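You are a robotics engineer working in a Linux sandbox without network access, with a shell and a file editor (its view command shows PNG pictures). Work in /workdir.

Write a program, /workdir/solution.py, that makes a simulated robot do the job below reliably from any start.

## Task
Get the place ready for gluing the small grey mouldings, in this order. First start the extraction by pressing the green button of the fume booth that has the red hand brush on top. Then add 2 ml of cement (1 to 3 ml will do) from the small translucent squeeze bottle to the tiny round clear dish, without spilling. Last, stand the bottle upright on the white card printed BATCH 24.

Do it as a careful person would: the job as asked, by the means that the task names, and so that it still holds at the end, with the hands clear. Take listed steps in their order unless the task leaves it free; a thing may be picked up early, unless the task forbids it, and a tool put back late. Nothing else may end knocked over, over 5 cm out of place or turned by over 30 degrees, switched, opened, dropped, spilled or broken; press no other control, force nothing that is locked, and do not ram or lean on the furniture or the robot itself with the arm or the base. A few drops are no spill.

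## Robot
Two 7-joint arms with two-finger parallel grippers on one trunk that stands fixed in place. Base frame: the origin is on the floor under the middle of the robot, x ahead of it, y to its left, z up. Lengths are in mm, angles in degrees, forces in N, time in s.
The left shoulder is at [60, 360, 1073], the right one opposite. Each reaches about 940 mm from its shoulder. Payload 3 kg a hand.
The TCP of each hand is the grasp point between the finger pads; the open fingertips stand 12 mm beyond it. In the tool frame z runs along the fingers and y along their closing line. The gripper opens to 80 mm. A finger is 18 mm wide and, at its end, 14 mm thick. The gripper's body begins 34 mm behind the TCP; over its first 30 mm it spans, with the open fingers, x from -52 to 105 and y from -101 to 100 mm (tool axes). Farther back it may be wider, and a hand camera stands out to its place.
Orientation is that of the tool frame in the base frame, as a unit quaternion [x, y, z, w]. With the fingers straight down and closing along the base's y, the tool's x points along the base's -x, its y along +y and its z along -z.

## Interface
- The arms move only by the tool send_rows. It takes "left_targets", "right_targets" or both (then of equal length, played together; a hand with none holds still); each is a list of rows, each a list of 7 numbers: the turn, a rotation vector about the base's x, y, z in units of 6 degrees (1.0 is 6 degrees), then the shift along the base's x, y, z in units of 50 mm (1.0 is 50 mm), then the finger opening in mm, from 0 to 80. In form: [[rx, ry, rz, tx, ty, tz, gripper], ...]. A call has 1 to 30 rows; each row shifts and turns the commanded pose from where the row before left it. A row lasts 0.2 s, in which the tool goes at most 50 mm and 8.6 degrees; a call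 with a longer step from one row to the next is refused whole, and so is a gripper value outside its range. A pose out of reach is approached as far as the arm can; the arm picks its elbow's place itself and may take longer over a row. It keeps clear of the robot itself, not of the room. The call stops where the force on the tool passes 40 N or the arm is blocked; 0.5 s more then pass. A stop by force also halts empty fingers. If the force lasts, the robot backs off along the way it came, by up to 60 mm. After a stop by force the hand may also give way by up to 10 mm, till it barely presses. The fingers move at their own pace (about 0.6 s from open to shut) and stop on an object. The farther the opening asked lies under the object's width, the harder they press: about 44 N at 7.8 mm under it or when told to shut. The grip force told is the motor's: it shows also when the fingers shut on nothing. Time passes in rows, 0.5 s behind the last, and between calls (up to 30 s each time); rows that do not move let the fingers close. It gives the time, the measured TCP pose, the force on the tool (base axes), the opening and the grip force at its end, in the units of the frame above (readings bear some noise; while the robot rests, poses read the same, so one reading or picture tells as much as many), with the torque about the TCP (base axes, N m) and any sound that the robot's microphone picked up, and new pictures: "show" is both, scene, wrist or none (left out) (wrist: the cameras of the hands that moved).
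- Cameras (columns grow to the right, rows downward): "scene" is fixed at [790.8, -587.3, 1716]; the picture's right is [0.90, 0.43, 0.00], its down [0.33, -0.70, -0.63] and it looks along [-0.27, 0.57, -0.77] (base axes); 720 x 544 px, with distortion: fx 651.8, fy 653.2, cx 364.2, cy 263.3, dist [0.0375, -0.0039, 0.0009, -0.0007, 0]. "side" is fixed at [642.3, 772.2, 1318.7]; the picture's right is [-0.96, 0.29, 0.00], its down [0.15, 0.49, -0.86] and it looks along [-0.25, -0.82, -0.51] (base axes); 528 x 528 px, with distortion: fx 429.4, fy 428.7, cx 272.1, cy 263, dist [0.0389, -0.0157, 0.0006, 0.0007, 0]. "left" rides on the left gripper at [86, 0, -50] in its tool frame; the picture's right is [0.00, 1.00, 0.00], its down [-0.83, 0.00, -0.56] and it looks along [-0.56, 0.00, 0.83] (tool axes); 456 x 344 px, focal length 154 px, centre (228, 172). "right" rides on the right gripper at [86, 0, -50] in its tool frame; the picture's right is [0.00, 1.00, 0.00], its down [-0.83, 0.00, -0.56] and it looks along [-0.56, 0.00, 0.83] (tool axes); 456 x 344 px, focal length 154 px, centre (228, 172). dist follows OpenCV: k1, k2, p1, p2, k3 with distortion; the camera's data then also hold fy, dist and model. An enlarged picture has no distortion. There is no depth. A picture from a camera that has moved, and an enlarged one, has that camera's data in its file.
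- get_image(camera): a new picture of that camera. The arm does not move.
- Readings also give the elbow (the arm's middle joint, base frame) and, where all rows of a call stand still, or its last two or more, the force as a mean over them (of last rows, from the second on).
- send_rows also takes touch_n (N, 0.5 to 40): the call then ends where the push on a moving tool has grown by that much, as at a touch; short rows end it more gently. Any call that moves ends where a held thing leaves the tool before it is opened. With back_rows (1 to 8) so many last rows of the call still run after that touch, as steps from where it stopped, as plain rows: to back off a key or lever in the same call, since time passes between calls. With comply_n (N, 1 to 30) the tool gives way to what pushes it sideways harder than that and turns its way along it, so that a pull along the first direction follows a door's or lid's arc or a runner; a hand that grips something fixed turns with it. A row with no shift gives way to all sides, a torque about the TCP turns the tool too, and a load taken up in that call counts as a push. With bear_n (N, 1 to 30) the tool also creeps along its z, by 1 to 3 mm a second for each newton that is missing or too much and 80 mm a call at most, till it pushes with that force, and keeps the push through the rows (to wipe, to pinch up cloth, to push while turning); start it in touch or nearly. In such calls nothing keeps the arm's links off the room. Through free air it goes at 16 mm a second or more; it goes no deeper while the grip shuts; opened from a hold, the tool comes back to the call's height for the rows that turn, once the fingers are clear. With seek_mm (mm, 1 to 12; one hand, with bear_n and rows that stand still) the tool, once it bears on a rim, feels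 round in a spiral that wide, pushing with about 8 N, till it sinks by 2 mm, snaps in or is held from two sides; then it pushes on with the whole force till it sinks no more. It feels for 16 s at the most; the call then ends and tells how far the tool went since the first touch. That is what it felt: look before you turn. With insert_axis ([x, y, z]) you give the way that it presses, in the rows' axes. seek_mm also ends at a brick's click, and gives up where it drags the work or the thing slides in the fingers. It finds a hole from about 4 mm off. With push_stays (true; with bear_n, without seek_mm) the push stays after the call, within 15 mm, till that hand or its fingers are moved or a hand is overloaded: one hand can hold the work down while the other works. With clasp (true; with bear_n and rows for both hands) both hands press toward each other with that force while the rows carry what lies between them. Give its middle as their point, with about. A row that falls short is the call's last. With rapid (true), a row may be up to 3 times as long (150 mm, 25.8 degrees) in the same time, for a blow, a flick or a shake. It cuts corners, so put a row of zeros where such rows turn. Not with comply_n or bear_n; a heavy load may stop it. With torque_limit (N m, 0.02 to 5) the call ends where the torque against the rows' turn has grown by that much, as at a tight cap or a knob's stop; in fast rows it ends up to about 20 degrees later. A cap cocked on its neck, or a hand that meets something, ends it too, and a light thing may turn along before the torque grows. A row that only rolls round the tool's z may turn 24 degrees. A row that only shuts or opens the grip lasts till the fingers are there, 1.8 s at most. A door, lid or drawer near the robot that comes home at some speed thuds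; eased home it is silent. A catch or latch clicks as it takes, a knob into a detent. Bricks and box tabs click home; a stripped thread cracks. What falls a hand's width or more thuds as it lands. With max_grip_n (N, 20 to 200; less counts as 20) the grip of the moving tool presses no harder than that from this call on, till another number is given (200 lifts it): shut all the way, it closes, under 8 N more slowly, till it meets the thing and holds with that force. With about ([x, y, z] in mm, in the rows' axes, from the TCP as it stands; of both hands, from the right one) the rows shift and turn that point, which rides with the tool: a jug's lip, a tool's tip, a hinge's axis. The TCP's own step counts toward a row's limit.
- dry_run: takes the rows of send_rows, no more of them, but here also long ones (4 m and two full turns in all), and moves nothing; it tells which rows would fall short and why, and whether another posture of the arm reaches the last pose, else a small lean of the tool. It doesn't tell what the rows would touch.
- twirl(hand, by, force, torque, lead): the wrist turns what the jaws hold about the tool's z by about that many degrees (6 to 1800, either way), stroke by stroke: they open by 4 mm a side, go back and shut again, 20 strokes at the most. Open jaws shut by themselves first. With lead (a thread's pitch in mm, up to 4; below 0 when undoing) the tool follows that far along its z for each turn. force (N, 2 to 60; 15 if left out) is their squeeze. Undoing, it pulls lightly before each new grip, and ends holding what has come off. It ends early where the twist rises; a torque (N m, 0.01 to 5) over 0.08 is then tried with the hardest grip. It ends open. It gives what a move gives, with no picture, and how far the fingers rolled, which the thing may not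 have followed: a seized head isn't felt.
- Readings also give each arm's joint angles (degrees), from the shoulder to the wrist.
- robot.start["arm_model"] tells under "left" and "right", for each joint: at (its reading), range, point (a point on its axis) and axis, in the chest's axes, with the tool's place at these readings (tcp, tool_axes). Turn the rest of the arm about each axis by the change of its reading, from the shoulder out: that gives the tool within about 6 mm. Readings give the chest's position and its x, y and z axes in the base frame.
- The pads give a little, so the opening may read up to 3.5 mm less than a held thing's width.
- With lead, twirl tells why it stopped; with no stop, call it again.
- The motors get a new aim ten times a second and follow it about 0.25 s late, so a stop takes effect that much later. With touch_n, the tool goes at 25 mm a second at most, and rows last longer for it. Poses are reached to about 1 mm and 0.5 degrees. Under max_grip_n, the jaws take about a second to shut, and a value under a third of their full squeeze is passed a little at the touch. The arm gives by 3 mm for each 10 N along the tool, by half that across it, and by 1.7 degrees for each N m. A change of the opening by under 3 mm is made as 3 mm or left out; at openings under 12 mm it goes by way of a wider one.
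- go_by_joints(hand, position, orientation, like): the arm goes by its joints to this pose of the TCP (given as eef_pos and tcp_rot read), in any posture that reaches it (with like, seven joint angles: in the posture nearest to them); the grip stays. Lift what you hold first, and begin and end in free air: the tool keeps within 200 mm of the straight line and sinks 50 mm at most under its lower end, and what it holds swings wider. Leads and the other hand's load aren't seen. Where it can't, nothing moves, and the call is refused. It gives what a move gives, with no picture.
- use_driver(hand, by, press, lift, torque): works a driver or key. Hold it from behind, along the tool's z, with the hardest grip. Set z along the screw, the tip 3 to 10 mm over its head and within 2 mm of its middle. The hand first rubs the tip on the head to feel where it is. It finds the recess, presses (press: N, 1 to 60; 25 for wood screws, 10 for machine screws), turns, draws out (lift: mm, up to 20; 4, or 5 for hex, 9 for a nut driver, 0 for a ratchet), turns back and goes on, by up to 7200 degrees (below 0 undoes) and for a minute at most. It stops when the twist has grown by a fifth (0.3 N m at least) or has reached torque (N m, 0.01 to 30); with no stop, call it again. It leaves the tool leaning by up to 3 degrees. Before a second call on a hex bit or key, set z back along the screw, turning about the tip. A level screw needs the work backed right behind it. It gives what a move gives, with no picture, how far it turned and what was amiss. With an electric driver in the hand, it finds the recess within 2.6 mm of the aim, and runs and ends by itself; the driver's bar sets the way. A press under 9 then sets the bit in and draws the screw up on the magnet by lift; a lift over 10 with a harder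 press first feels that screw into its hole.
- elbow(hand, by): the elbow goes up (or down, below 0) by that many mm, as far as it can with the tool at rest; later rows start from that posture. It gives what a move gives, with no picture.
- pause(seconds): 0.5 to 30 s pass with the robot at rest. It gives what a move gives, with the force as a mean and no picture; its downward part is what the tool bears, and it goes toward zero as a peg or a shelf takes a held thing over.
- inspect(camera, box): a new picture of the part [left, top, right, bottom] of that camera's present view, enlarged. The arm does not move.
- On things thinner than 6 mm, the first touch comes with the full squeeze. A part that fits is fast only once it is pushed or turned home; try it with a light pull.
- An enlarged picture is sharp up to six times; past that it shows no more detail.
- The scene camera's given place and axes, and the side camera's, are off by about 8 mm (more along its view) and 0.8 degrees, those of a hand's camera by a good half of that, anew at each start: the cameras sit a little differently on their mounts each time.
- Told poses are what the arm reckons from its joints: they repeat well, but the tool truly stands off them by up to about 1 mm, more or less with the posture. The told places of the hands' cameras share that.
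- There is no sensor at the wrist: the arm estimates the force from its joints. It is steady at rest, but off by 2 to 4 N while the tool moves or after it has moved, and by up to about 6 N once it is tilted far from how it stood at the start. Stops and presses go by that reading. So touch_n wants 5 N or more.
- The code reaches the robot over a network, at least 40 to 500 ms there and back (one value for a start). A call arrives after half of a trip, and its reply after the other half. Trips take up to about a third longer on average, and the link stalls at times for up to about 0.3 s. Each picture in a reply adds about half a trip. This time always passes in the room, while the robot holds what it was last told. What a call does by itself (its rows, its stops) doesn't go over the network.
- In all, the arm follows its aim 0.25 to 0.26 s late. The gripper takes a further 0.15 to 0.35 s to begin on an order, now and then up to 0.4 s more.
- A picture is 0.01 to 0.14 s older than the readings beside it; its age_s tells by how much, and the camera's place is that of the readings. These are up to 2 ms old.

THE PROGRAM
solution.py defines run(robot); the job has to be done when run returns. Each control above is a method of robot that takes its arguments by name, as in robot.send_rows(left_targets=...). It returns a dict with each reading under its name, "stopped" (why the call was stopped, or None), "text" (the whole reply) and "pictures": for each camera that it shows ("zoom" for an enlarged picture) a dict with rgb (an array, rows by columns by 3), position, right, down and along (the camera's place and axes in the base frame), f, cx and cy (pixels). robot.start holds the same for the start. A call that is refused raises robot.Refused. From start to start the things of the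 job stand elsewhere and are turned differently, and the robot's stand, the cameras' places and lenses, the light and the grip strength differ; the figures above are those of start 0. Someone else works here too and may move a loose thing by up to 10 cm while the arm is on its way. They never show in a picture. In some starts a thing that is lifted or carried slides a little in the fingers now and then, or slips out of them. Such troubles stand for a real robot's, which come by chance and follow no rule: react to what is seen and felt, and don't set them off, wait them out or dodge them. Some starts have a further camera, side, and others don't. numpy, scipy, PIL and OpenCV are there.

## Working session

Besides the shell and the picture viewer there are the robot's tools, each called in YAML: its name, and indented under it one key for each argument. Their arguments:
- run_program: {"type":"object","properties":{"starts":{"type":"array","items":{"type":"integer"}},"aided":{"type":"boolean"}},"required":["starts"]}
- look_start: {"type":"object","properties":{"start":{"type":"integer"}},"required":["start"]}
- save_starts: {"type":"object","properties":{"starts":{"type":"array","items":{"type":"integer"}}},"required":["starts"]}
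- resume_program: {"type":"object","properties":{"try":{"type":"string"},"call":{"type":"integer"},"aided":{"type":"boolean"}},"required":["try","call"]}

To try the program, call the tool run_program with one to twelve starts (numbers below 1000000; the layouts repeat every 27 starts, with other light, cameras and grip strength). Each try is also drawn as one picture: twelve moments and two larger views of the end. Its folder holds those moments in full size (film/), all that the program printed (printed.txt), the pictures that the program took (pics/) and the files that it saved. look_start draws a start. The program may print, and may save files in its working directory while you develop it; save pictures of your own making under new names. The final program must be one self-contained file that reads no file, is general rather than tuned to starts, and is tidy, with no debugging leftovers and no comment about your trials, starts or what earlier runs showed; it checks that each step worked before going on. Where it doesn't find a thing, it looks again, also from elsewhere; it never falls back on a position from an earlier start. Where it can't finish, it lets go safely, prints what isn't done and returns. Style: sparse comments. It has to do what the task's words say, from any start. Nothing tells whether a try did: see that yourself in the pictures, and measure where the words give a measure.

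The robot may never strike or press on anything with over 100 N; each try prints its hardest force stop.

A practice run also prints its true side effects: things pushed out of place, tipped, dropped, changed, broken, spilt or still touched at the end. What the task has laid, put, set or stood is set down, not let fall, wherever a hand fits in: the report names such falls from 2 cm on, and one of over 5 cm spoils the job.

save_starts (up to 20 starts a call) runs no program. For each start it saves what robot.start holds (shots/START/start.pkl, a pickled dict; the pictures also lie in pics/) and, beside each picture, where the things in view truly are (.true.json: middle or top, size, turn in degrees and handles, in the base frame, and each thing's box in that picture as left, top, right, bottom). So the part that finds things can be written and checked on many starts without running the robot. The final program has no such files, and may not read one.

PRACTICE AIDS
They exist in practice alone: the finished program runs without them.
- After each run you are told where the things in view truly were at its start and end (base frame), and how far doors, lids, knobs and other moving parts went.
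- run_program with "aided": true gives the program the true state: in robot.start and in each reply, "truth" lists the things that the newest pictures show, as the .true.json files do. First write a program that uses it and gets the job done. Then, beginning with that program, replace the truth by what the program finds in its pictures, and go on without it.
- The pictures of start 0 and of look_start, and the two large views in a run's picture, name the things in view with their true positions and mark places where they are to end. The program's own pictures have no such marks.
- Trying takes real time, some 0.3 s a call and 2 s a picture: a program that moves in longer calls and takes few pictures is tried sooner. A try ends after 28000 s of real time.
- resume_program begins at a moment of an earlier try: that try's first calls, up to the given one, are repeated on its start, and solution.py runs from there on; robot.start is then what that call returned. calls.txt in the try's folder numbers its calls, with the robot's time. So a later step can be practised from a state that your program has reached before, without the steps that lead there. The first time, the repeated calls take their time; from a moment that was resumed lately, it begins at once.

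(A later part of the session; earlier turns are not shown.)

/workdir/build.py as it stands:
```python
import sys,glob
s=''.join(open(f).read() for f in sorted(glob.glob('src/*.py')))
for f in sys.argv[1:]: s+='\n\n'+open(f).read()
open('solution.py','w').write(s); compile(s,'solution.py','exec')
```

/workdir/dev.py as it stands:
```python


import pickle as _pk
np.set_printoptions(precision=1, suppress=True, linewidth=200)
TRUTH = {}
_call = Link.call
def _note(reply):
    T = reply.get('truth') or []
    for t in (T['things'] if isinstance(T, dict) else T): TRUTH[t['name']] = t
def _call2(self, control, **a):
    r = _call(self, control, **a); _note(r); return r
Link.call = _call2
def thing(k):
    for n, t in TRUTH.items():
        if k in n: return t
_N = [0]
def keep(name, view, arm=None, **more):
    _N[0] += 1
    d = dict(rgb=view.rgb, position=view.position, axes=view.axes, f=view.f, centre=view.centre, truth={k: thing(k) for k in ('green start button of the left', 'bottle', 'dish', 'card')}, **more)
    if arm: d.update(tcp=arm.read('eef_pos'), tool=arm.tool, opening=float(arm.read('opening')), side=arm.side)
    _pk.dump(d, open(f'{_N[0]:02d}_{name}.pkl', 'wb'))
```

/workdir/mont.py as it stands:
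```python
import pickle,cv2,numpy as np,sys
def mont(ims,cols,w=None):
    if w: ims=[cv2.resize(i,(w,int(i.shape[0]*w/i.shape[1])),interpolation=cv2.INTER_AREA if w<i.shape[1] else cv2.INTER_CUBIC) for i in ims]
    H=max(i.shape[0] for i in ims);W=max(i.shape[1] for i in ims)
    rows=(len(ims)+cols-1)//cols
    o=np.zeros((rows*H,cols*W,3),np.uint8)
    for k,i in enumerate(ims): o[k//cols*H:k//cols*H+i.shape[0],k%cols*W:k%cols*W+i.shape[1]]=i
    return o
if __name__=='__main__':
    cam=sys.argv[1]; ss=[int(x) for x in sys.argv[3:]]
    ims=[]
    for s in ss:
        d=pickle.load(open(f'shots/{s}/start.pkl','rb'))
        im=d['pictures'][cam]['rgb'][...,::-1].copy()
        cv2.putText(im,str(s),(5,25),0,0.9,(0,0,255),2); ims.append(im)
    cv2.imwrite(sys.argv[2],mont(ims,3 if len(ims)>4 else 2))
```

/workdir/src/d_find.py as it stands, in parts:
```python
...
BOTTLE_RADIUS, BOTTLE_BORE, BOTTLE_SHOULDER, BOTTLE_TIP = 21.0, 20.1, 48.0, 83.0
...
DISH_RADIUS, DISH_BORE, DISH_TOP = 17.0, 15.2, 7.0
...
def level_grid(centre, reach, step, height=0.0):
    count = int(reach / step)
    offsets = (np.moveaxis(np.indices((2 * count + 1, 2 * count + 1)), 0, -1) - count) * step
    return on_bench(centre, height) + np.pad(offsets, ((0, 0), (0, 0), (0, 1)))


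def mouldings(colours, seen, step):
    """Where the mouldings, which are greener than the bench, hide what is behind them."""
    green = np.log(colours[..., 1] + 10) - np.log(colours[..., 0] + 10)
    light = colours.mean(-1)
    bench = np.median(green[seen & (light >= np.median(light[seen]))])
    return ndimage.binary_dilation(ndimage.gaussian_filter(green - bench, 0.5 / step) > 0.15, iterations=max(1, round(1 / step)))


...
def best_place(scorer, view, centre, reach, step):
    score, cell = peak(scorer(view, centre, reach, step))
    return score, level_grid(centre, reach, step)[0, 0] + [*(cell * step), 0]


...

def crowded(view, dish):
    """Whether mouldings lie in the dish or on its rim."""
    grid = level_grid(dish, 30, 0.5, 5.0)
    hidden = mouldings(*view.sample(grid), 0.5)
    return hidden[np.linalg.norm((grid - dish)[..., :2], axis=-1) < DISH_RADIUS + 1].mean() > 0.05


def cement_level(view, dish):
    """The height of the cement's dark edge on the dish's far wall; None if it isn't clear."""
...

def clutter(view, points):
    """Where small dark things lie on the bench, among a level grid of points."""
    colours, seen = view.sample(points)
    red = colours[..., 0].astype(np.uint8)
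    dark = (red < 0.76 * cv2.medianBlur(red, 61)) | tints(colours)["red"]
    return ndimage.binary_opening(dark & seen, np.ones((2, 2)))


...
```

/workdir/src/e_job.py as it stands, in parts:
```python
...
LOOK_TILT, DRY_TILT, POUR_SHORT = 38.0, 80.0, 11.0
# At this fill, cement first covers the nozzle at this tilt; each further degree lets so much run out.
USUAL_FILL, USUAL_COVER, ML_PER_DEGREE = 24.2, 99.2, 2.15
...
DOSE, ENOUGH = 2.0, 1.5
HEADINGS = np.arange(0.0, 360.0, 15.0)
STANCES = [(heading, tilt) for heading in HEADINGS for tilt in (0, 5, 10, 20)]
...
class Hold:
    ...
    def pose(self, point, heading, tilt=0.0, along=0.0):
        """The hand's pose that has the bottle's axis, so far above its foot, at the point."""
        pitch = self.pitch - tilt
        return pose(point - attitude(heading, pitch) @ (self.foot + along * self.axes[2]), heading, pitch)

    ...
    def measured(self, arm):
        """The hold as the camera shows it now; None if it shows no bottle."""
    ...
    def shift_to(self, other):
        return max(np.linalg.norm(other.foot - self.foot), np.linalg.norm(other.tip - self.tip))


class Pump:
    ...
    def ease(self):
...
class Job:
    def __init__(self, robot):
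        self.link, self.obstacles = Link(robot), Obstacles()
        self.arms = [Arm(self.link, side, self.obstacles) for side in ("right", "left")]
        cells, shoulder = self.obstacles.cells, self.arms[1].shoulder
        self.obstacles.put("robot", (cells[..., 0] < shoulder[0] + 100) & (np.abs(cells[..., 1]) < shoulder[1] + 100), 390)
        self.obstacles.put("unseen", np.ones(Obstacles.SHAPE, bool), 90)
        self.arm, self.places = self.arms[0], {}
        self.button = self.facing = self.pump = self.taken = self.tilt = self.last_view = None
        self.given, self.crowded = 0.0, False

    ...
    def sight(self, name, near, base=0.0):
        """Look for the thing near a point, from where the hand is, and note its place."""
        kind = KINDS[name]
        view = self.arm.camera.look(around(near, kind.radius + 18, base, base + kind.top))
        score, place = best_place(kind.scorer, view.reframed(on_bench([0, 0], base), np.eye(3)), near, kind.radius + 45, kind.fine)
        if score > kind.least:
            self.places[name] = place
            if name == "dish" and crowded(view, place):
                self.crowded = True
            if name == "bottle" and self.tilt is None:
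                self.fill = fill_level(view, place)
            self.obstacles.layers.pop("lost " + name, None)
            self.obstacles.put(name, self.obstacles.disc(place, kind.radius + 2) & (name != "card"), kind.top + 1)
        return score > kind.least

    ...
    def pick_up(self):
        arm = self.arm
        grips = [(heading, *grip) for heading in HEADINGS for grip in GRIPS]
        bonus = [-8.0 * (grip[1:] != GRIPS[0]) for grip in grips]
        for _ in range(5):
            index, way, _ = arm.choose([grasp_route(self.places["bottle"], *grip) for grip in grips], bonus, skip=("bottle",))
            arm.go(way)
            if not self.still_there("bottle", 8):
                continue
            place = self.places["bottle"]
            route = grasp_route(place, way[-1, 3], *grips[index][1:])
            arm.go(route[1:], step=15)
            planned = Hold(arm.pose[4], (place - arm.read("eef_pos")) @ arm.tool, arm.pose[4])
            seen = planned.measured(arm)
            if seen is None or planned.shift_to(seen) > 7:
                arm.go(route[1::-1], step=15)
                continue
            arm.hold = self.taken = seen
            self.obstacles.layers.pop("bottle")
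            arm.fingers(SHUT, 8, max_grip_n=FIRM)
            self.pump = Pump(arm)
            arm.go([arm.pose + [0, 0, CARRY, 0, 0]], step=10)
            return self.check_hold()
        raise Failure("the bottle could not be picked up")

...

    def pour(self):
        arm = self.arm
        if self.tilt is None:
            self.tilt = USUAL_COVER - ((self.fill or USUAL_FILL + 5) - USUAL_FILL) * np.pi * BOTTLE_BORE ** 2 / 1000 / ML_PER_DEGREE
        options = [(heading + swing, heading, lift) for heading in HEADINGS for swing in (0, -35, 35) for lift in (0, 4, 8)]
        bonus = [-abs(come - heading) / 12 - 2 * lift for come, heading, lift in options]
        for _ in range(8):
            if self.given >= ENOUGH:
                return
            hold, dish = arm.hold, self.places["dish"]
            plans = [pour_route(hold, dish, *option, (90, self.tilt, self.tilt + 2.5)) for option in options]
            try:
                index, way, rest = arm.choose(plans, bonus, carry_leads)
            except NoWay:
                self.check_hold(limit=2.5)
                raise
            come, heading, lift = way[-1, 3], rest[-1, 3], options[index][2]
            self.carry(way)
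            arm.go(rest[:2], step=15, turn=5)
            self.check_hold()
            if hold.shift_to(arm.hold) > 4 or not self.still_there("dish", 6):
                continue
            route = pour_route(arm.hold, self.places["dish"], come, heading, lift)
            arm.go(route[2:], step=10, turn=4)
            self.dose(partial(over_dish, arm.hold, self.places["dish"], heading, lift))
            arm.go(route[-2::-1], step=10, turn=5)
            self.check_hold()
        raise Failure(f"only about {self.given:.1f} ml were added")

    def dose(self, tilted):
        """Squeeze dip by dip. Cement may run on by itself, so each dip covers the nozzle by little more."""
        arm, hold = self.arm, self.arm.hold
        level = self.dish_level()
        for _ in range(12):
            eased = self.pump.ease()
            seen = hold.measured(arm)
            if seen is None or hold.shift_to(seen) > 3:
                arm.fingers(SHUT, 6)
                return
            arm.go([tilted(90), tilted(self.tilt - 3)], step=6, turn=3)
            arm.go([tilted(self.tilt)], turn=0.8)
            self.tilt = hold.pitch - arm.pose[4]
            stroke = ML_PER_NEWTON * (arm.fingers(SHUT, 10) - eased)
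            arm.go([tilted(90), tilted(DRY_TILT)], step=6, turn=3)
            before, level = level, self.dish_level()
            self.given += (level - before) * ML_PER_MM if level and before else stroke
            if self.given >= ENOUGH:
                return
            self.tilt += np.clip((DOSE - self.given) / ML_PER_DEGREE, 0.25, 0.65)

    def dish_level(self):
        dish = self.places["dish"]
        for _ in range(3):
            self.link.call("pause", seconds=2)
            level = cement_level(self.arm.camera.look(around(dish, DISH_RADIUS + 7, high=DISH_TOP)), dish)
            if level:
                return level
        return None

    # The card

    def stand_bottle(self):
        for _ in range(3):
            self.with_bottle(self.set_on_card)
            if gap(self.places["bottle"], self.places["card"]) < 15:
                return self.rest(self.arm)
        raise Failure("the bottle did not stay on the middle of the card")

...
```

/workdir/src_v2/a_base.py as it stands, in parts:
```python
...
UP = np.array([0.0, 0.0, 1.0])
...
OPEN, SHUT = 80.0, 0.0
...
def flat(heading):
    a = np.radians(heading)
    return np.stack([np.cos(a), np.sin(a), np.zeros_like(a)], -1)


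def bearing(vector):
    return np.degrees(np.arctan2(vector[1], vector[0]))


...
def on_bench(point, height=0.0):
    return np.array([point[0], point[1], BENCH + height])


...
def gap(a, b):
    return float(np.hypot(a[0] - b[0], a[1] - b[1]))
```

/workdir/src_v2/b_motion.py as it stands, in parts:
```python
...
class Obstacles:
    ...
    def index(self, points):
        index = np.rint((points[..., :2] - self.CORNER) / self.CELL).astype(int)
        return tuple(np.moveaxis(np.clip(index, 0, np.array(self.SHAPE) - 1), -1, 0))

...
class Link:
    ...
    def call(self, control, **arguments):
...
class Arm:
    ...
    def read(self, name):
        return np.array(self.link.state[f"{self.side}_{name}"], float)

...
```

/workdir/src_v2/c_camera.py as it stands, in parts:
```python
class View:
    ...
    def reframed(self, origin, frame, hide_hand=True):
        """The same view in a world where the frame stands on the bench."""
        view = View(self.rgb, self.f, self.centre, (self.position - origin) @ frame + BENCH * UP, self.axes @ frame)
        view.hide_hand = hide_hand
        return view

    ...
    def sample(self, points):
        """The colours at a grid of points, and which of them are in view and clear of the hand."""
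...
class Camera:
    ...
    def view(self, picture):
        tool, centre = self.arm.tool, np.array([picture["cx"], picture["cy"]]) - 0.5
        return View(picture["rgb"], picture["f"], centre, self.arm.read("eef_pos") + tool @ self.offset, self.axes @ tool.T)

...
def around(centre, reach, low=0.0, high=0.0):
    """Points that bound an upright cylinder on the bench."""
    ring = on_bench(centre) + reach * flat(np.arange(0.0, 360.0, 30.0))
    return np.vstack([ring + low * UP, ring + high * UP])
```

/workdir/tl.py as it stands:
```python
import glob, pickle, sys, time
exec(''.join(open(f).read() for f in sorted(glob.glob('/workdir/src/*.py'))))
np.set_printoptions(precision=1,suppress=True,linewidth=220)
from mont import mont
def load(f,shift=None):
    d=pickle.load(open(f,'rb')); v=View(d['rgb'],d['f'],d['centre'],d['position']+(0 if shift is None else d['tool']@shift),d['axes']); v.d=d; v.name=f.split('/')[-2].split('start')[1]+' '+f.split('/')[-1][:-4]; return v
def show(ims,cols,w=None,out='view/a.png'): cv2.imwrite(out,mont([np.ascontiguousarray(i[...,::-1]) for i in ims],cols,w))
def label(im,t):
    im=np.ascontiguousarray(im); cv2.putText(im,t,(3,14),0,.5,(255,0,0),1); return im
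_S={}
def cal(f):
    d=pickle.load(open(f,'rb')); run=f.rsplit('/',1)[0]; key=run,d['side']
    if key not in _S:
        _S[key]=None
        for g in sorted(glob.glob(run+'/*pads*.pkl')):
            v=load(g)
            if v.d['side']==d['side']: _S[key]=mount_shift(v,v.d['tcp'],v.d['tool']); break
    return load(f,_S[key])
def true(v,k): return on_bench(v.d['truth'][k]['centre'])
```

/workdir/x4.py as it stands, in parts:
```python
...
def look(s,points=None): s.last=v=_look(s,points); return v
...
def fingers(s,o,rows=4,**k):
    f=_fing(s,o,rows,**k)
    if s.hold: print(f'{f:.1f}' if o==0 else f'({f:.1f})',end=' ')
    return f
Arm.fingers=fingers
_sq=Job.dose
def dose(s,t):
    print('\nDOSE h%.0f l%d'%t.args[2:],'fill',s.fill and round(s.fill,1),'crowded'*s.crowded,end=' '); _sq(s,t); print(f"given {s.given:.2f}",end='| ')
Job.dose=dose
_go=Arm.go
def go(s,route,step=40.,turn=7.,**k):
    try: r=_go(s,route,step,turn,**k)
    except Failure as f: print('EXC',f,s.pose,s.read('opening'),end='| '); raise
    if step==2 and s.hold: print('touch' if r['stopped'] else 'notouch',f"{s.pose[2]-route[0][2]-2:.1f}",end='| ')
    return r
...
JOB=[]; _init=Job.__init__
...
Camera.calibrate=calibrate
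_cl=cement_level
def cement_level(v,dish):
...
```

View /workdir/view/a.png

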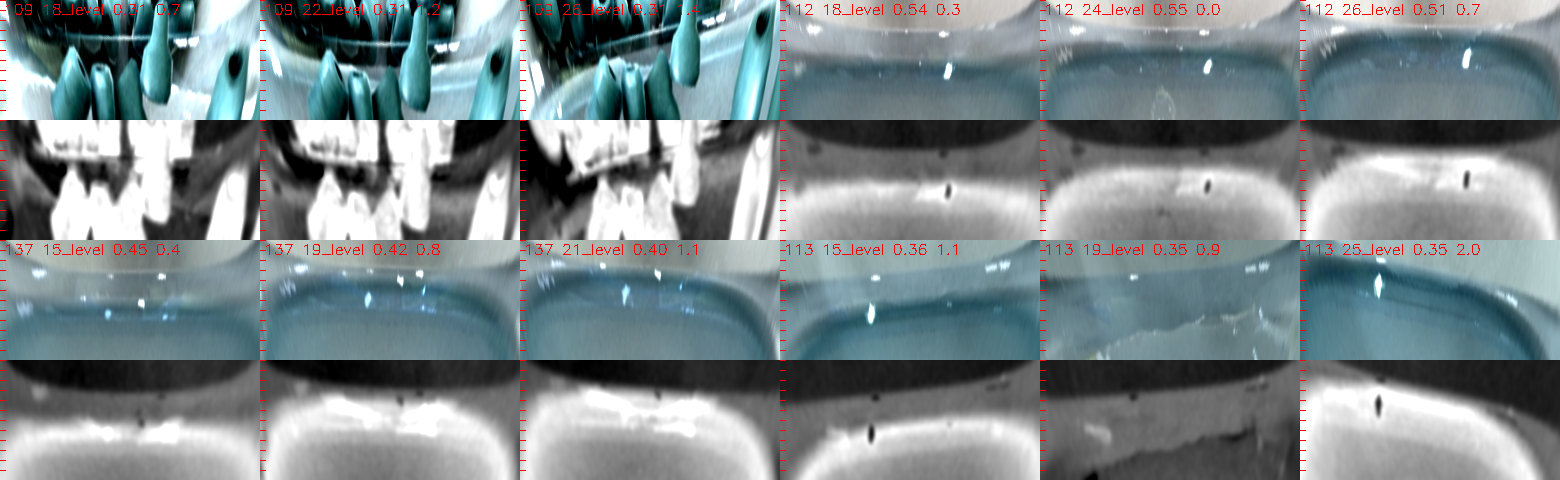

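```bash
cd /workdir && cat > t_lv12.py <<'E'
from tl import *
from scipy.optimize import least_squares
for f in sys.argv[1:]:
    v=load(f); p=v.d['place']; l=cement_level(v,p)
    if not l: continue
    a=bearing(p-v.position)+np.arange(-125,126,2.); rs=np.arange(12.5,18,.05)
    c=v.sample(p+(rs[:,None,None])*flat(a)+l*UP)[0]; L=np.log(c+10); ch=ndimage.gaussian_filter(L[...,2]-L[...,0],(5,2),(1,0))
    r=rs[np.argmin(ch,0)]; pts=(p+r[:,None]*flat(a))[:,:2]
    s=least_squares(lambda x:np.linalg.norm(pts-x[:2],axis=1)-x[2],[*p[:2],15],loss='cauchy',f_scale=.1).x
    u=flat(a[len(a)//2]); print(v.name,'L %.1f r %.2f along %.2f side %.2f'%(l,s[2],(s[:2]-p[:2])@u[:2],np.cross(u,[*(s[:2]-p[:2]),0])[2]),'cam',np.round([gap(v.position,p),v.position[2]-750],1))
E
python t_lv12.py runs/045_start1{12,37,13}/*_level.pkl
```

```text
112 18_level L 4.5 r 14.95 along 0.20 side 0.29 cam [34.7 61.1]
112 24_level L 6.4 r 15.01 along 0.25 side 0.01 cam [35.  59.2]
112 26_level L 7.8 r 15.28 along -0.03 side 0.20 cam [34.9 60.7]
137 15_level L 3.9 r 15.06 along 0.26 side -0.41 cam [37.6 64.5]
137 17_level L 5.3 r 15.13 along 0.04 side -0.34 cam [37.5 63.9]
137 19_level L 6.5 r 15.33 along -0.10 side -0.19 cam [37.6 64.1]
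137 21_level L 7.3 r 15.50 along -0.13 side -0.43 cam [36.8 64.6]
113 15_level L 3.5 r 14.86 along 0.23 side 0.19 cam [35.6 67.5]
113 21_level L 5.3 r 14.95 along 0.19 side 0.40 cam [35.1 66.9]
113 23_level L 5.9 r 15.15 along 0.04 side 0.07 cam [35.8 66.9]
113 25_level L 7.0 r 15.25 along -0.07 side 0.24 cam [35.1 67.5]
```

```bash
cd /workdir && python - <<'E'
p='src/e_job.py'; s=open(p).read()
def rep(a,b,n=1):
    global s
    assert s.count(a)>=1,a
    s=s.replace(a,b)
def between(a,b,new):
    global s
    i=s.index(a); j=s.index(b,i); s=s[:i]+new+s[j:]
between('# At this fill','HEADINGS =','''# At this fill the cement covers the nozzle from this tilt on; each further degree frees so much of it.
USUAL_FILL, USUAL_COVER, ML_PER_DEGREE = 24.2, 98.8, 2.15
ML_PER_NEWTON, ML_PER_MM = 0.12, 0.62  # of the grip's rise; of the level's rise in the dish
DOSE, ENOUGH = 2.0, 1.5
''')
rep('''self.taken = self.tilt = self.last_view = None
        self.given, self.crowded = 0.0, False''','''self.taken = self.view = self.cover = self.tilt = None
        self.given = 0.0''')
rep('''        view = self.arm.camera.look(around(near, kind.radius + 18, base, base + kind.top))
        score, place = best_place(kind.scorer, view.reframed(on_bench([0, 0], base), np.eye(3)), near, kind.radius + 45, kind.fine)''',
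'''        view = self.arm.camera.look(around(near, kind.radius + 18, base, base + kind.top))
        self.view = view.reframed(on_bench([0, 0], base), np.eye(3))
        score, place = best_place(kind.scorer, self.view, near, kind.radius + 45, kind.fine)''')
between('            if name == "dish" and crowded','            self.obstacles.layers.pop("lost','')
rep('''            place = self.places["bottle"]
            route = grasp_route''','''            place = self.places["bottle"]
            if self.tilt is None:
                self.plan_tilt(fill_level(self.view, place))
            route = grasp_route''')
between('''        if self.tilt is None:
            self.tilt = USUAL''','        options = [(heading + swing','')
rep('''    def pour(self):''','''    def plan_tilt(self, fill):
        """Begin with the nozzle barely covered, or well short of that if the fill wasn't seen."""
        self.cover = USUAL_COVER + (USUAL_FILL - (fill or USUAL_FILL)) * np.pi * BOTTLE_BORE ** 2 / 1000 / ML_PER_DEGREE
        self.tilt = self.cover + (0.5 if fill else -2.0)

    def pour(self):''')
between('    def dose(self','    # The card','''    def dose(self, tilted):
        """Count each dip by the level in the dish, or where that doesn't show, by the stroke."""
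        arm, hold = self.arm, self.arm.hold
        tint, level = self.read_dish()
        mark = level and self.given - level * ML_PER_MM
        for _ in range(12):
            eased = self.pump.ease()
            seen = hold.measured(arm)
            if seen is None or hold.shift_to(seen) > 3:
                arm.fingers(SHUT, 6)
                return
            stroke = ML_PER_NEWTON * (self.dip(tilted) - eased)
            before, (tint, level) = tint, self.read_dish()
            if level and mark is not None:
                self.given = mark + level * ML_PER_MM
            elif abs(tint - before) > 0.035 or self.tilt > self.cover + 0.9:
                self.given += max(stroke, 0)
                mark = mark or level and self.given - level * ML_PER_MM
            if self.given >= ENOUGH:
                return
            self.tilt += np.clip((DOSE - self.given) / ML_PER_DEGREE, 0.25, 0.6)

    def dip(self, tilted):
        """Squeeze with the nozzle only just covered, as cement may run on by itself; give the grip's force."""
        arm = self.arm
        arm.go([tilted(self.tilt - 9), tilted(self.tilt - 3)], step=6, turn=3)
        arm.go([tilted(self.tilt)], turn=0.8)
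        self.tilt = arm.hold.pitch - arm.pose[4]
        force = arm.fingers(SHUT, 10)
        arm.go([tilted(self.tilt - 9), tilted(DRY_TILT)], step=6, turn=3)
        return force

    def read_dish(self):
        dish = self.places["dish"]
        self.link.call("pause", seconds=2.5)
        return dish_state(self.arm.camera.look(around(dish, DISH_RADIUS + 7, high=DISH_TOP)), dish)

''')
open(p,'w').write(s)
p='src/d_find.py'; s=open(p).read()
between('def crowded(','def clutter(','''def level_edge(view, centre, radius, heading, heights, sign):
    """The height on a round wall, about a heading, where the red rises (or falls) most, and how steeply."""
    wall = centre + radius * flat(heading + np.arange(-55, 55, 1.5))
    red = np.log(view.sample(wall + heights[:, None, None] * UP)[0][..., 0] + 10)
    steps = sign * np.median(ndimage.gaussian_filter(red, (5, 2), (1, 0)), 1)
    return heights[np.argmax(steps)], steps.max()


def fill_level(view, bottle):
    """The cement's height on the bottle's near wall; None if it isn't clear."""
    height, steep = level_edge(view, bottle, BOTTLE_BORE, bearing(view.position - bottle), np.arange(8.0, 44.0, 0.1), -1)
    return height if steep > 0.003 else None


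def dish_state(view, dish):
    """How much bluer than the bench the cement is, and its height on the far wall (None if it isn't clear)."""
    grid = level_grid(dish, 24, 0.5, 5.0)
    colours, seen = view.sample(grid)
    bare, radii = ~mouldings(colours, seen, 0.5), np.linalg.norm((grid - dish)[..., :2], axis=-1)
    blue = np.log(colours[..., 2] + 10) - np.log(colours[..., 0] + 10)
    inside, outside = (blue[bare & (np.abs(radii - DISH_RADIUS - off) < 2)] for off in (-4.5, 4.5))
    tint = np.median(inside) - np.median(outside) if inside.size and outside.size else 0.0
    height, steep = level_edge(view, dish, DISH_BORE, bearing(dish - view.position), np.arange(2.0, 10.0, 0.1), 1)
    return tint, height if steep > 0.008 and bare[radii < DISH_RADIUS].mean() > 0.93 else None


''')
open(p,'w').write(s)
p='x4.py'; s=open(p).read()
between('_sq=Job.dose','_go=Arm.go','''_sq=Job.dose
def dose(s,t):
    print('\\nDOSE h%.0f l%d'%t.args[2:],'cover %.1f'%s.cover,end=' '); _sq(s,t); print(f"given {s.given:.2f}",end='| ')
Job.dose=dose
''')
between('_cl=cement_level','_ch=Arm','''_cl=dish_state
def dish_state(v,dish):
    t,l=_cl(v,dish); s=JOB[0]; keep('level',v,s.arm,place=dish,tilt=s.tilt); print('t%.1f'%s.tilt,'b%.0f'%(100*t),'L',l and round(l,1),end='| '); return t,l
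''')
open(p,'w').write(s)
E
cat > t_ds.py <<'E'
from tl import *
last=None
for f in sys.argv[1:]:
    v=load(f); dish=v.d['place']; t,l=dish_state(v,dish)
    grid = level_grid(dish, 24, 0.5, 5.0); colours, seen = v.sample(grid); bare=~mouldings(colours, seen, 0.5); r=np.linalg.norm((grid - dish)[..., :2], axis=-1)
    h,st=level_edge(v, dish, DISH_BORE, bearing(dish - v.position), np.arange(2.0, 10.0, 0.1), 1)
    n=v.name.split()[0]
    if n!=last: print('\n'+n,end=': '); last=n
    print('b%.0f %s(%.0f) f%.2f'%(100*t,l and round(l,1),1000*st,bare[r<17].mean()),end=' | ')
E
python t_ds.py runs/045*/*_level.pkl runs/039*/*poured.pkl
```

```text
109: b3 None(7) f0.47 | b3 None(7) f0.47 | b3 None(9) f0.47 | b8 None(6) f0.47 | b8 None(7) f0.47 | b8 None(7) f0.47 | b9 None(5) f0.48 | b9 None(5) f0.48 | b9 None(4) f0.48 | 
112: b11 4.5(14) f1.00 | b3 None(8) f1.00 | b3 None(8) f1.00 | b3 None(8) f1.00 | b11 6.4(15) f1.00 | b12 7.8(22) f1.00 | 
113: b12 3.5(17) f1.00 | b4 None(6) f1.00 | b4 None(6) f1.00 | b4 None(6) f1.00 | b12 5.3(17) f1.00 | b14 5.9(21) f1.00 | b13 7.1(21) f1.00 | 
137: b13 3.9(12) f1.00 | b13 5.3(13) f1.00 | b14 6.6(16) f0.99 | b14 7.3(17) f0.99 | 
109: b5 None(10) f0.55 | 
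115: b7 None(7) f1.00 | 
137: b12 7.8(16) f1.00 | b2 None(4) f1.00 | 
```

```bash
cd /workdir && sed -i 's/height if steep > 0.008 and bare/height if tint > 0.08 and steep > 0.008 and bare/' src/d_find.py && python build.py dev.py x4.py && python -c "import solution"
```

```text
(no output)
```

run_program:
  starts: [111,114,116,117,118,119,120,122]
  aided: true

```text
start 111: the program ran to its end; ended at 182 s after 102 calls; force stops 0; side effects: none; picture: runs/046_start111/film.png
truly, at the start (base frame, mm): green start button of the left fume booth middle [894.0, -213.0, 898.0], slid to -0.0 (shut 0.0, open 4.0); squeeze bottle of plastic cement middle [632.0, 341.0, 791.0], turned -170.0 degrees; clear cement dish middle [745.0, 388.0, 753.0], turned -38.0 degrees; batch card middle [408.0, 274.0, 751.0], turned 162.0 degrees; cone peg middle [636.0, 204.0, 752.0], turned 150.0 degrees; cone peg middle [656.0, 220.0, 752.0], turned -70.0 degrees; plain-headed moulding middle [700.0, 277.0, 754.0], turned -65.0 degrees; cone peg middle [652.0, 201.0, 752.0], turned 160.0 degrees; cone peg middle [670.0, 221.0, 752.0], turned 10.0 degrees; cone peg middle [644.0, 187.0, 752.0], turned -30.0 degrees; cone peg middle [682.0, 208.0, 752.0], turned -120.0 degrees; cone peg middle [665.0, 195.0, 752.0], turned -10.0 degrees; cone peg middle [657.0, 181.0, 752.0], turned 25.0 degrees; sheet of paper with paint spots middle [958.0, 405.0, 1060.0], its own corners [[904.0, 456.0, 1060.0], [912.0, 346.0, 1060.0], [1012.0, 353.0, 1060.0], [1004.0, 463.0, 1060.0]], 100% lying open; plate moulding middle [844.0, 317.0, 752.0], turned -30.0 degrees; crumpled tape scrap middle [807.0, 185.0, 753.0], turned -125.0 degrees
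truly, at the end (base frame, mm): green start button of the left fume booth middle [894.0, -213.0, 898.0], slid to -0.0 (shut 0.0, open 4.0); squeeze bottle of plastic cement middle [407.0, 273.0, 794.0], turned -109.0 degrees; clear cement dish middle [746.0, 388.0, 753.0], turned -38.0 degrees; batch card middle [408.0, 274.0, 751.0], turned 162.0 degrees
truly, parts that move: green start button of the left fume booth slides from 0 (shut) to 4 (open) mm: -0 at the start, -0 to 3.6 on the way, -0 at the end; red stop button of the left fume booth slides from 0 (shut) to 4 (open) mm: -0 at the start, -0 to -0 on the way, -0 at the end; fan speed knob of the left fume booth turns from 0 (shut) to 120 (open) degrees: 0 at the start, 0 to 0 on the way, 0 at the end
survey| 43 b 0.57 e1.6 | 48 c 0.75 e2.2 | 56 d 0.55 e1.8 | 60 b 0.36 e1.5 | .18.0 ....80 d 0.62 e1.2 | 
DOSE h45 l4 cover 98.4 t98.9 b2 L None| (9.8) 17.8 (11.6) .18.3 t98.7 b2 L None| (11.3) .18.0 t99.1 b8 L None| (11.7) .18.0 t99.6 b9 L None| given 1.56| ........161 c 0.63 e0.6 | ..touch 0.1| .177 b 0.38 e1.7 | Done: the extraction is on, about 1.6 ml were added, and the bottle stands on the card.

start 114: the program ran to its end; ended at 85 s after 48 calls; force stops 0; side effects: none; picture: runs/046_start114/film.png
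truly, at the start (base frame, mm): green start button of the left fume booth middle [894.0, -363.0, 898.0], slid to -0.0 (shut 0.0, open 4.0); squeeze bottle of plastic cement middle [597.0, 59.0, 791.0], turned 99.0 degrees; clear cement dish middle [785.0, 255.0, 753.0], turned 41.0 degrees; batch card middle [363.0, 234.0, 751.0], turned 28.0 degrees; plain-headed moulding middle [700.0, 127.0, 754.0], turned -65.0 degrees; sheet of paper with paint spots middle [958.0, 255.0, 1060.0], its own corners [[904.0, 306.0, 1060.0], [912.0, 197.0, 1060.0], [1012.0, 204.0, 1060.0], [1004.0, 313.0, 1060.0]], 100% lying open; plate moulding middle [844.0, 167.0, 752.0], turned -30.0 degrees; plate moulding middle [845.0, 149.0, 752.0], turned 80.0 degrees; square yellow-rimmed tray middle [726.0, 463.0, 760.0], turned -87.0 degrees; plain-headed moulding middle [861.0, 201.0, 754.0], turned 30.0 degrees; plain-headed moulding middle [850.0, 131.0, 754.0], turned 110.0 degrees; plate moulding middle [858.0, 158.0, 752.0], turned -80.0 degrees; crumpled tape scrap middle [807.0, 36.0, 753.0], turned -125.0 degrees; black-headed moulding middle [880.0, 206.0, 754.0], turned -170.0 degrees; blue dispensing needle middle [798.0, 18.0, 753.0], turned -148.0 degrees; crumpled tape scrap middle [825.0, 26.0, 753.0], turned -40.0 degrees
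truly, at the end (base frame, mm): green start button of the left fume booth middle [894.0, -363.0, 898.0], slid to -0.0 (shut 0.0, open 4.0); squeeze bottle of plastic cement middle [597.0, 59.0, 791.0], turned 99.0 degrees; clear cement dish middle [785.0, 255.0, 753.0], turned 41.0 degrees; batch card middle [363.0, 234.0, 751.0], turned 28.0 degrees
truly, parts that move: green start button of the left fume booth slides from 0 (shut) to 4 (open) mm: -0 at the start, -0 to 4 on the way, -0 at the end; red stop button of the left fume booth slides from 0 (shut) to 4 (open) mm: -0 at the start, -0 to -0 on the way, -0 at the end; fan speed knob of the left fume booth turns from 0 (shut) to 120 (open) degrees: 0 at the start, 0 to 0 on the way, 0 at the end; thumb key of the lighter slides from 0 (shut) to 5 (open) mm: -0 at the start, -0 to -0 on the way, -0 at the end
survey| 39 b 0.63 e0.9 | 44 c 0.79 e0.4 | 51 d 0.74 e1.3 | 55 b 0.43 e0.7 | .17.0 .NOWAY| .Not done: adding the cement, standing the bottle on the card; no safe way for the arm was found.
ASIDE| notouch -0.2| .78 b 0.41 e1.1 |

start 116: the program ran to its end; ended at 221 s after 109 calls; force stops 0; side effects: none; picture: runs/046_start116/film.png
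truly, at the start (base frame, mm): green start button of the left fume booth middle [894.0, -263.0, 898.0], slid to -0.0 (shut 0.0, open 4.0); squeeze bottle of plastic cement middle [609.0, 203.0, 791.0], turned 43.0 degrees; clear cement dish middle [810.0, 221.0, 753.0], turned 3.0 degrees; batch card middle [415.0, 310.0, 751.0], turned 154.0 degrees; sheet of paper with paint spots middle [958.0, 355.0, 1060.0], its own corners [[904.0, 406.0, 1060.0], [912.0, 296.0, 1060.0], [1012.0, 303.0, 1060.0], [1004.0, 413.0, 1060.0]], 100% lying open; small moulding middle [724.0, 283.0, 752.0], turned -40.0 degrees; plain-headed moulding middle [700.0, 227.0, 754.0], turned -65.0 degrees; cone peg middle [656.0, 170.0, 752.0], turned -70.0 degrees; cone peg middle [636.0, 154.0, 752.0], turned 150.0 degrees; cone peg middle [670.0, 171.0, 752.0], turned 10.0 degrees; cone peg middle [652.0, 151.0, 752.0], turned 160.0 degrees; cone peg middle [682.0, 158.0, 752.0], turned -120.0 degrees; cone peg middle [644.0, 137.0, 752.0], turned -30.0 degrees; cone peg middle [665.0, 145.0, 752.0], turned -10.0 degrees; cone peg middle [680.0, 142.0, 752.0], turned 110.0 degrees; cone peg middle [657.0, 131.0, 752.0], turned 25.0 degrees
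truly, at the end (base frame, mm): green start button of the left fume booth middle [894.0, -263.0, 898.0], slid to -0.0 (shut 0.0, open 4.0); squeeze bottle of plastic cement middle [416.0, 308.0, 794.0], turned 28.0 degrees; clear cement dish middle [810.0, 221.0, 753.0], turned 3.0 degrees; batch card middle [415.0, 310.0, 751.0], turned 154.0 degrees
truly, parts that move: green start button of the left fume booth slides from 0 (shut) to 4 (open) mm: -0 at the start, -0 to 3.7 on the way, -0 at the end; red stop button of the left fume booth slides from 0 (shut) to 4 (open) mm: -0 at the start, -0 to -0 on the way, -0 at the end; fan speed knob of the left fume booth turns from 0 (shut) to 120 (open) degrees: 0 at the start, 0 to 0 on the way, 0 at the end; thumb key of the lighter slides from 0 (shut) to 5 (open) mm: -0 at the start, -0 to -0 on the way, -0 at the end
survey| 52 b 0.50 e1.7 | 57 c 0.68 e1.0 | 66 d 0.75 e1.2 d10| 70 b 0.33 e0.3 | .19.9 ......100 d 0.70 e0.5 | 
DOSE h-90 l0 cover 99.1 t99.6 b10 L 4.9| (10.2) 19.5 (13.0) .19.5 t99.6 b3 L None| (13.2) .19.0 t100.2 b10 L 7.1| (13.6) .19.5 t100.3 b11 L 8.2| given 2.05| .........198 c 0.70 e1.3 | ..touch 0.5| .216 b 0.32 e0.6 | Done: the extraction is on, about 2.0 ml were added, and the bottle stands on the card.

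start 117: the program ran to its end; ended at 167 s after 107 calls; force stops 0; side effects: none; picture: runs/046_start117/film.png
truly, at the start (base frame, mm): green start button of the left fume booth middle [794.0, -163.0, 898.0], slid to -0.0 (shut 0.0, open 4.0); squeeze bottle of plastic cement middle [461.0, 362.0, 791.0], turned 138.0 degrees; clear cement dish middle [420.0, 270.0, 753.0], turned -88.0 degrees; batch card middle [310.0, 366.0, 751.0], turned 4.0 degrees; cone peg middle [536.0, 254.0, 752.0], turned 150.0 degrees; cone peg middle [556.0, 270.0, 752.0], turned -70.0 degrees; cone peg middle [552.0, 251.0, 752.0], turned 160.0 degrees; cone peg middle [570.0, 272.0, 752.0], turned 10.0 degrees; cone peg middle [544.0, 237.0, 752.0], turned -30.0 degrees; plain-headed moulding middle [600.0, 327.0, 754.0], turned -65.0 degrees; cone peg middle [536.0, 223.0, 752.0], turned 70.0 degrees; cone peg middle [565.0, 245.0, 752.0], turned -10.0 degrees; cone peg middle [582.0, 258.0, 752.0], turned -120.0 degrees; cone peg middle [557.0, 231.0, 752.0], turned 25.0 degrees; small moulding middle [611.0, 401.0, 752.0], turned -90.0 degrees; cone peg middle [580.0, 242.0, 752.0], turned 110.0 degrees
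truly, at the end (base frame, mm): green start button of the left fume booth middle [794.0, -163.0, 898.0], slid to -0.0 (shut 0.0, open 4.0); squeeze bottle of plastic cement middle [312.0, 364.0, 794.0], turned 29.0 degrees; clear cement dish middle [420.0, 270.0, 753.0], turned -88.0 degrees; batch card middle [310.0, 366.0, 751.0], turned 4.0 degrees
truly, parts that move: green start button of the left fume booth slides from 0 (shut) to 4 (open) mm: -0 at the start, -0 to 3.7 on the way, -0 at the end; red stop button of the left fume booth slides from 0 (shut) to 4 (open) mm: -0 at the start, -0 to -0 on the way, -0 at the end; fan speed knob of the left fume booth turns from 0 (shut) to 120 (open) degrees: 0 at the start, 0 to 0 on the way, 0 at the end
survey| 39 b 0.33 e3.0 | 42 c 0.64 e2.0 | 47 d 0.69 e1.8 | 50 b 0.36 e1.4 | .20.1 .h18.5 p66 [-51.1  -0.2  25.7]|ASIDE| touch 0.8| .72 b 0.38 e0.9 | 74 b 0.39 e0.5 | .20.7 ......99 d 0.70 e1.5 | 
DOSE h-270 l4 cover 98.8 t99.3 b12 L None| (10.6) 20.5 (13.9) .20.4 t99.5 b5 L None| (14.1) .20.8 t100.3 b12 L 5.5| given 1.58| .....151 c 0.57 e1.8 | ..notouch -0.4| .163 b 0.38 e1.4 | Done: the extraction is on, about 1.6 ml were added, and the bottle stands on the card.

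start 118: the program ran to its end; ended at 268 s after 168 calls; force stops 0; side effects: none; picture: runs/046_start118/film.png
truly, at the start (base frame, mm): green start button of the left fume booth middle [894.0, -163.0, 898.0], slid to -0.0 (shut 0.0, open 4.0); squeeze bottle of plastic cement middle [622.0, 393.0, 791.0], turned 19.0 degrees; clear cement dish middle [784.0, 321.0, 753.0], turned 58.0 degrees; batch card middle [528.0, 222.0, 751.0], turned -87.0 degrees; cone peg middle [636.0, 254.0, 752.0], turned 150.0 degrees; cone peg middle [656.0, 270.0, 752.0], turned -70.0 degrees; cone peg middle [652.0, 251.0, 752.0], turned 160.0 degrees; plain-headed moulding middle [700.0, 327.0, 754.0], turned -65.0 degrees; cone peg middle [670.0, 271.0, 752.0], turned 10.0 degrees; cone peg middle [644.0, 237.0, 752.0], turned -30.0 degrees; cone peg middle [682.0, 258.0, 752.0], turned -120.0 degrees; cone peg middle [665.0, 245.0, 752.0], turned -10.0 degrees; cone peg middle [636.0, 223.0, 752.0], turned 70.0 degrees; cone peg middle [657.0, 231.0, 752.0], turned 25.0 degrees; cone peg middle [680.0, 242.0, 752.0], turned 110.0 degrees; cone peg middle [659.0, 213.0, 752.0], turned -140.0 degrees
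truly, at the end (base frame, mm): green start button of the left fume booth middle [894.0, -163.0, 898.0], slid to -0.0 (shut 0.0, open 4.0); squeeze bottle of plastic cement middle [527.0, 222.0, 794.0], turned -165.0 degrees; clear cement dish middle [784.0, 321.0, 753.0], turned 58.0 degrees; batch card middle [528.0, 222.0, 751.0], turned -87.0 degrees
truly, parts that move: green start button of the left fume booth slides from 0 (shut) to 4 (open) mm: -0 at the start, -0 to 3.7 on the way, -0 at the end; red stop button of the left fume booth slides from 0 (shut) to 4 (open) mm: -0 at the start, -0 to -0 on the way, -0 at the end; fan speed knob of the left fume booth turns from 0 (shut) to 120 (open) degrees: 0 at the start, 0 to 0 on the way, 0 at the end; thumb key of the lighter slides from 0 (shut) to 5 (open) mm: -0 at the start, -0 to -0 on the way, -0 at the end
survey| 37 b 0.51 e1.2 | 41 c 0.69 e1.7 | 48 d 0.71 e1.4 | 51 b 0.42 e1.1 | .18.4 .......74 d 0.73 e0.9 | 
DOSE h75 l4 cover 98.6 t99.1 b9 L 4.5| (7.6) 17.7 (9.5) 17.6 (11.7) .17.9 t98.8 b2 L None| (9.6) 18.4 (11.7) h3.4 p69 [-35.7  -0.1  13.5]|18.6 given 0.74| h3.3 p69 [-35.1  -0.1  13.5]|..121 d 0.48 e1.3 | 
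DOSE h75 l4 cover 98.6 t99.4 b3 L None| (12.1) h3.1 p71 [-36.3  -0.1  13. ]|17.9 given 0.74| h2.7 p72 [-36.1  -0.1  12. ]|..145 d 0.47 e1.1 | 
DOSE h75 l4 cover 98.6 t99.4 b3 L None| (11.8) h4.5 p78 [-37.6  -0.    7.7]|18.2 given 0.74| h3.9 p77 [-37.4  -0.    8.9]|ASIDE| notouch -1.4| .172 b 0.35 e1.0 | 175 b 0.38 e1.0 | .18.2 ...191 d 0.47 e1.3 | 
DOSE h75 l4 cover 98.6 t99.4 b3 L None| (5.0) 17.6 (6.8) 18.1 (11.6) .17.3 t99.3 b9 L 6.0| (11.5) .18.5 t99.5 b10 L 7.4| given 2.30| ........251 c 0.64 e0.0 | ..touch 0.4| .264 b 0.38 e1.0 | Done: the extraction is on, about 2.3 ml were added, and the bottle stands on the card.

start 119: the program ran to its end; ended at 164 s after 91 calls; force stops 0; side effects: none; picture: runs/046_start119/film.png
truly, at the start (base frame, mm): green start button of the left fume booth middle [794.0, -163.0, 898.0], slid to -0.0 (shut 0.0, open 4.0); squeeze bottle of plastic cement middle [548.0, 447.0, 791.0], turned 179.0 degrees; clear cement dish middle [561.0, 377.0, 753.0], turned -178.0 degrees; batch card middle [331.0, 387.0, 751.0], turned 129.0 degrees; red stop button of the left fume booth middle [794.0, -169.0, 985.0], slid to -0.0 (shut 0.0, open 4.0); fan speed knob of the left fume booth middle [791.0, -169.0, 820.0], turned to 0.0 degrees (shut 0.0, open 120.0); cone peg middle [536.0, 254.0, 752.0], turned 150.0 degrees; cone peg middle [556.0, 270.0, 752.0], turned -70.0 degrees; cone peg middle [552.0, 251.0, 752.0], turned 160.0 degrees; cone peg middle [570.0, 272.0, 752.0], turned 10.0 degrees; plain-headed moulding middle [600.0, 327.0, 754.0], turned -65.0 degrees; cone peg middle [544.0, 238.0, 752.0], turned -30.0 degrees; big blue parts bin middle [589.0, -257.0, 790.0], turned -95.0 degrees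; cone peg middle [582.0, 258.0, 752.0], turned -120.0 degrees; cone peg middle [565.0, 245.0, 752.0], turned -10.0 degrees; cone peg middle [536.0, 223.0, 752.0], turned 70.0 degrees
truly, at the end (base frame, mm): green start button of the left fume booth middle [794.0, -163.0, 898.0], slid to -0.0 (shut 0.0, open 4.0); squeeze bottle of plastic cement middle [332.0, 388.0, 794.0], turned -122.0 degrees; clear cement dish middle [561.0, 377.0, 753.0], turned -178.0 degrees; batch card middle [331.0, 387.0, 751.0], turned 129.0 degrees
truly, parts that move: green start button of the left fume booth slides from 0 (shut) to 4 (open) mm: -0 at the start, -0 to 3.5 on the way, -0 at the end; red stop button of the left fume booth slides from 0 (shut) to 4 (open) mm: -0 at the start, -0 to -0 on the way, -0 at the end; fan speed knob of the left fume booth turns from 0 (shut) to 120 (open) degrees: 0 at the start, 0 to 0 on the way, 0 at the end
survey| 47 b 0.51 e1.3 | 51 c 0.77 e0.7 | 57 d 0.74 e1.2 | 63 b 0.42 e1.7 | .17.5 ......89 d 0.75 e1.1 | 
DOSE h45 l0 cover 99.1 t99.6 b10 L None| (11.5) .18.0 t99.5 b3 L None| (11.5) .17.8 t100.1 b11 L 8.3| given 1.54| .....144 c 0.60 e0.8 | ..touch 1.2| .160 b 0.38 e0.7 | Done: the extraction is on, about 1.5 ml were added, and the bottle stands on the card.

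start 120: the program ran to its end; ended at 167 s after 109 calls; force stops 0; side effects: none; picture: runs/046_start120/film.png
truly, at the start (base frame, mm): green start button of the left fume booth middle [894.0, -213.0, 898.0], slid to -0.0 (shut 0.0, open 4.0); squeeze bottle of plastic cement middle [593.0, 116.0, 791.0], turned 45.0 degrees; clear cement dish middle [677.0, 122.0, 753.0], turned -152.0 degrees; batch card middle [468.0, 440.0, 751.0], turned 100.0 degrees; cone peg middle [636.0, 204.0, 752.0], turned 150.0 degrees; cone peg middle [644.0, 187.0, 752.0], turned -30.0 degrees; cone peg middle [636.0, 173.0, 752.0], turned 70.0 degrees; cone peg middle [656.0, 220.0, 752.0], turned -70.0 degrees; cone peg middle [652.0, 201.0, 752.0], turned 160.0 degrees; cone peg middle [657.0, 181.0, 752.0], turned 25.0 degrees; cone peg middle [665.0, 195.0, 752.0], turned -10.0 degrees; cone peg middle [659.0, 163.0, 752.0], turned -140.0 degrees; cone peg middle [670.0, 221.0, 752.0], turned 10.0 degrees; cone peg middle [682.0, 208.0, 752.0], turned -120.0 degrees; cone peg middle [680.0, 192.0, 752.0], turned 110.0 degrees; plain-headed moulding middle [700.0, 277.0, 754.0], turned -65.0 degrees
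truly, at the end (base frame, mm): green start button of the left fume booth middle [894.0, -213.0, 898.0], slid to -0.0 (shut 0.0, open 4.0); squeeze bottle of plastic cement middle [469.0, 440.0, 794.0], turned -89.0 degrees; clear cement dish middle [677.0, 122.0, 753.0], turned -152.0 degrees; batch card middle [468.0, 440.0, 751.0], turned 100.0 degrees
truly, parts that move: green start button of the left fume booth slides from 0 (shut) to 4 (open) mm: -0 at the start, -0 to 3.8 on the way, -0 at the end; red stop button of the left fume booth slides from 0 (shut) to 4 (open) mm: -0 at the start, -0 to -0 on the way, -0 at the end; fan speed knob of the left fume booth turns from 0 (shut) to 120 (open) degrees: 0 at the start, 0 to 0 on the way, 0 at the end
survey| 38 b 0.49 e0.7 | 44 c 0.71 e0.6 | 49 d 0.68 e0.8 | 54 b 0.34 e0.4 | .16.6 ......76 d 0.66 e0.5 | 
DOSE h-120 l8 cover 98.8 t99.3 b13 L 4.3| (8.1) 15.0 (11.0) .15.7 t99.2 b4 L None| (11.3) 16.6 (8.6) .16.2 t100.1 b13 L 6.2| (11.3) .16.1 t100.5 b14 L 7.0| given 1.67| ........150 c 0.62 e0.6 | ..notouch -0.3| .164 b 0.36 e0.3 | Done: the extraction is on, about 1.7 ml were added, and the bottle stands on the card.

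start 122: the program ran to its end; ended at 266 s after 144 calls; force stops 0; side effects: something was spilt; picture: runs/046_start122/film.png
truly, at the start (base frame, mm): green start button of the left fume booth middle [844.0, -163.0, 898.0], slid to -0.0 (shut 0.0, open 4.0); squeeze bottle of plastic cement middle [585.0, 164.0, 791.0], turned 124.0 degrees; clear cement dish middle [649.0, 461.0, 753.0], turned 143.0 degrees; batch card middle [388.0, 247.0, 751.0], turned 77.0 degrees; sheet of paper with paint spots middle [908.0, 455.0, 1060.0], its own corners [[854.0, 506.0, 1060.0], [862.0, 396.0, 1060.0], [962.0, 403.0, 1060.0], [954.0, 513.0, 1060.0]], 100% lying open; plain-headed moulding middle [650.0, 327.0, 754.0], turned -65.0 degrees; cone peg middle [606.0, 270.0, 752.0], turned -70.0 degrees; cone peg middle [620.0, 271.0, 752.0], turned 10.0 degrees; cone peg middle [586.0, 254.0, 752.0], turned 150.0 degrees; cone peg middle [602.0, 251.0, 752.0], turned 160.0 degrees; cone peg middle [632.0, 258.0, 752.0], turned -120.0 degrees; cone peg middle [615.0, 245.0, 752.0], turned -10.0 degrees; cone peg middle [594.0, 237.0, 752.0], turned -30.0 degrees; cone peg middle [630.0, 242.0, 752.0], turned 110.0 degrees; cone peg middle [607.0, 231.0, 752.0], turned 25.0 degrees; cone peg middle [586.0, 223.0, 752.0], turned 70.0 degrees
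truly, at the end (base frame, mm): green start button of the left fume booth middle [844.0, -163.0, 898.0], slid to -0.0 (shut 0.0, open 4.0); squeeze bottle of plastic cement middle [387.0, 245.0, 794.0], turned -4.0 degrees; clear cement dish middle [649.0, 461.0, 753.0], turned 143.0 degrees; batch card middle [388.0, 247.0, 751.0], turned 77.0 degrees
truly, parts that move: green start button of the left fume booth slides from 0 (shut) to 4 (open) mm: -0 at the start, -0 to 3.7 on the way, -0 at the end; red stop button of the left fume booth slides from 0 (shut) to 4 (open) mm: -0 at the start, -0 to -0 on the way, -0 at the end; fan speed knob of the left fume booth turns from 0 (shut) to 120 (open) degrees: 0 at the start, 0 to 0 on the way, 0 at the end
survey| 45 b 0.52 e1.1 | 49 c 0.72 e0.3 | 55 d 0.45 e0.6 | 61 b 0.32 e1.9 | .17.5 .......96 d 0.36 e0.9 | 
DOSE h-330 l0 cover 98.8 t96.8 b10 L None| (14.2) 20.3 (11.9) .19.9 t96.7 b10 L None| (14.4) .20.1 t97.3 b10 L None| (14.6) 20.6 (14.6) 20.3 (10.8) .20.4 t98.3 b10 L None| (10.8) 20.4 (14.5) 20.4 (11.3) .20.5 t98.9 b10 L None| (11.4) .19.8 t99.3 b11 L None| (11.4) .20.7 t99.9 b11 L None| (11.5) .20.6 t100.1 b10 L None| given 2.21| ......246 c 0.73 e1.3 | ..touch 0.3| .262 b 0.32 e1.6 | Done: the extraction is on, about 2.2 ml were added, and the bottle stands on the card.
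```

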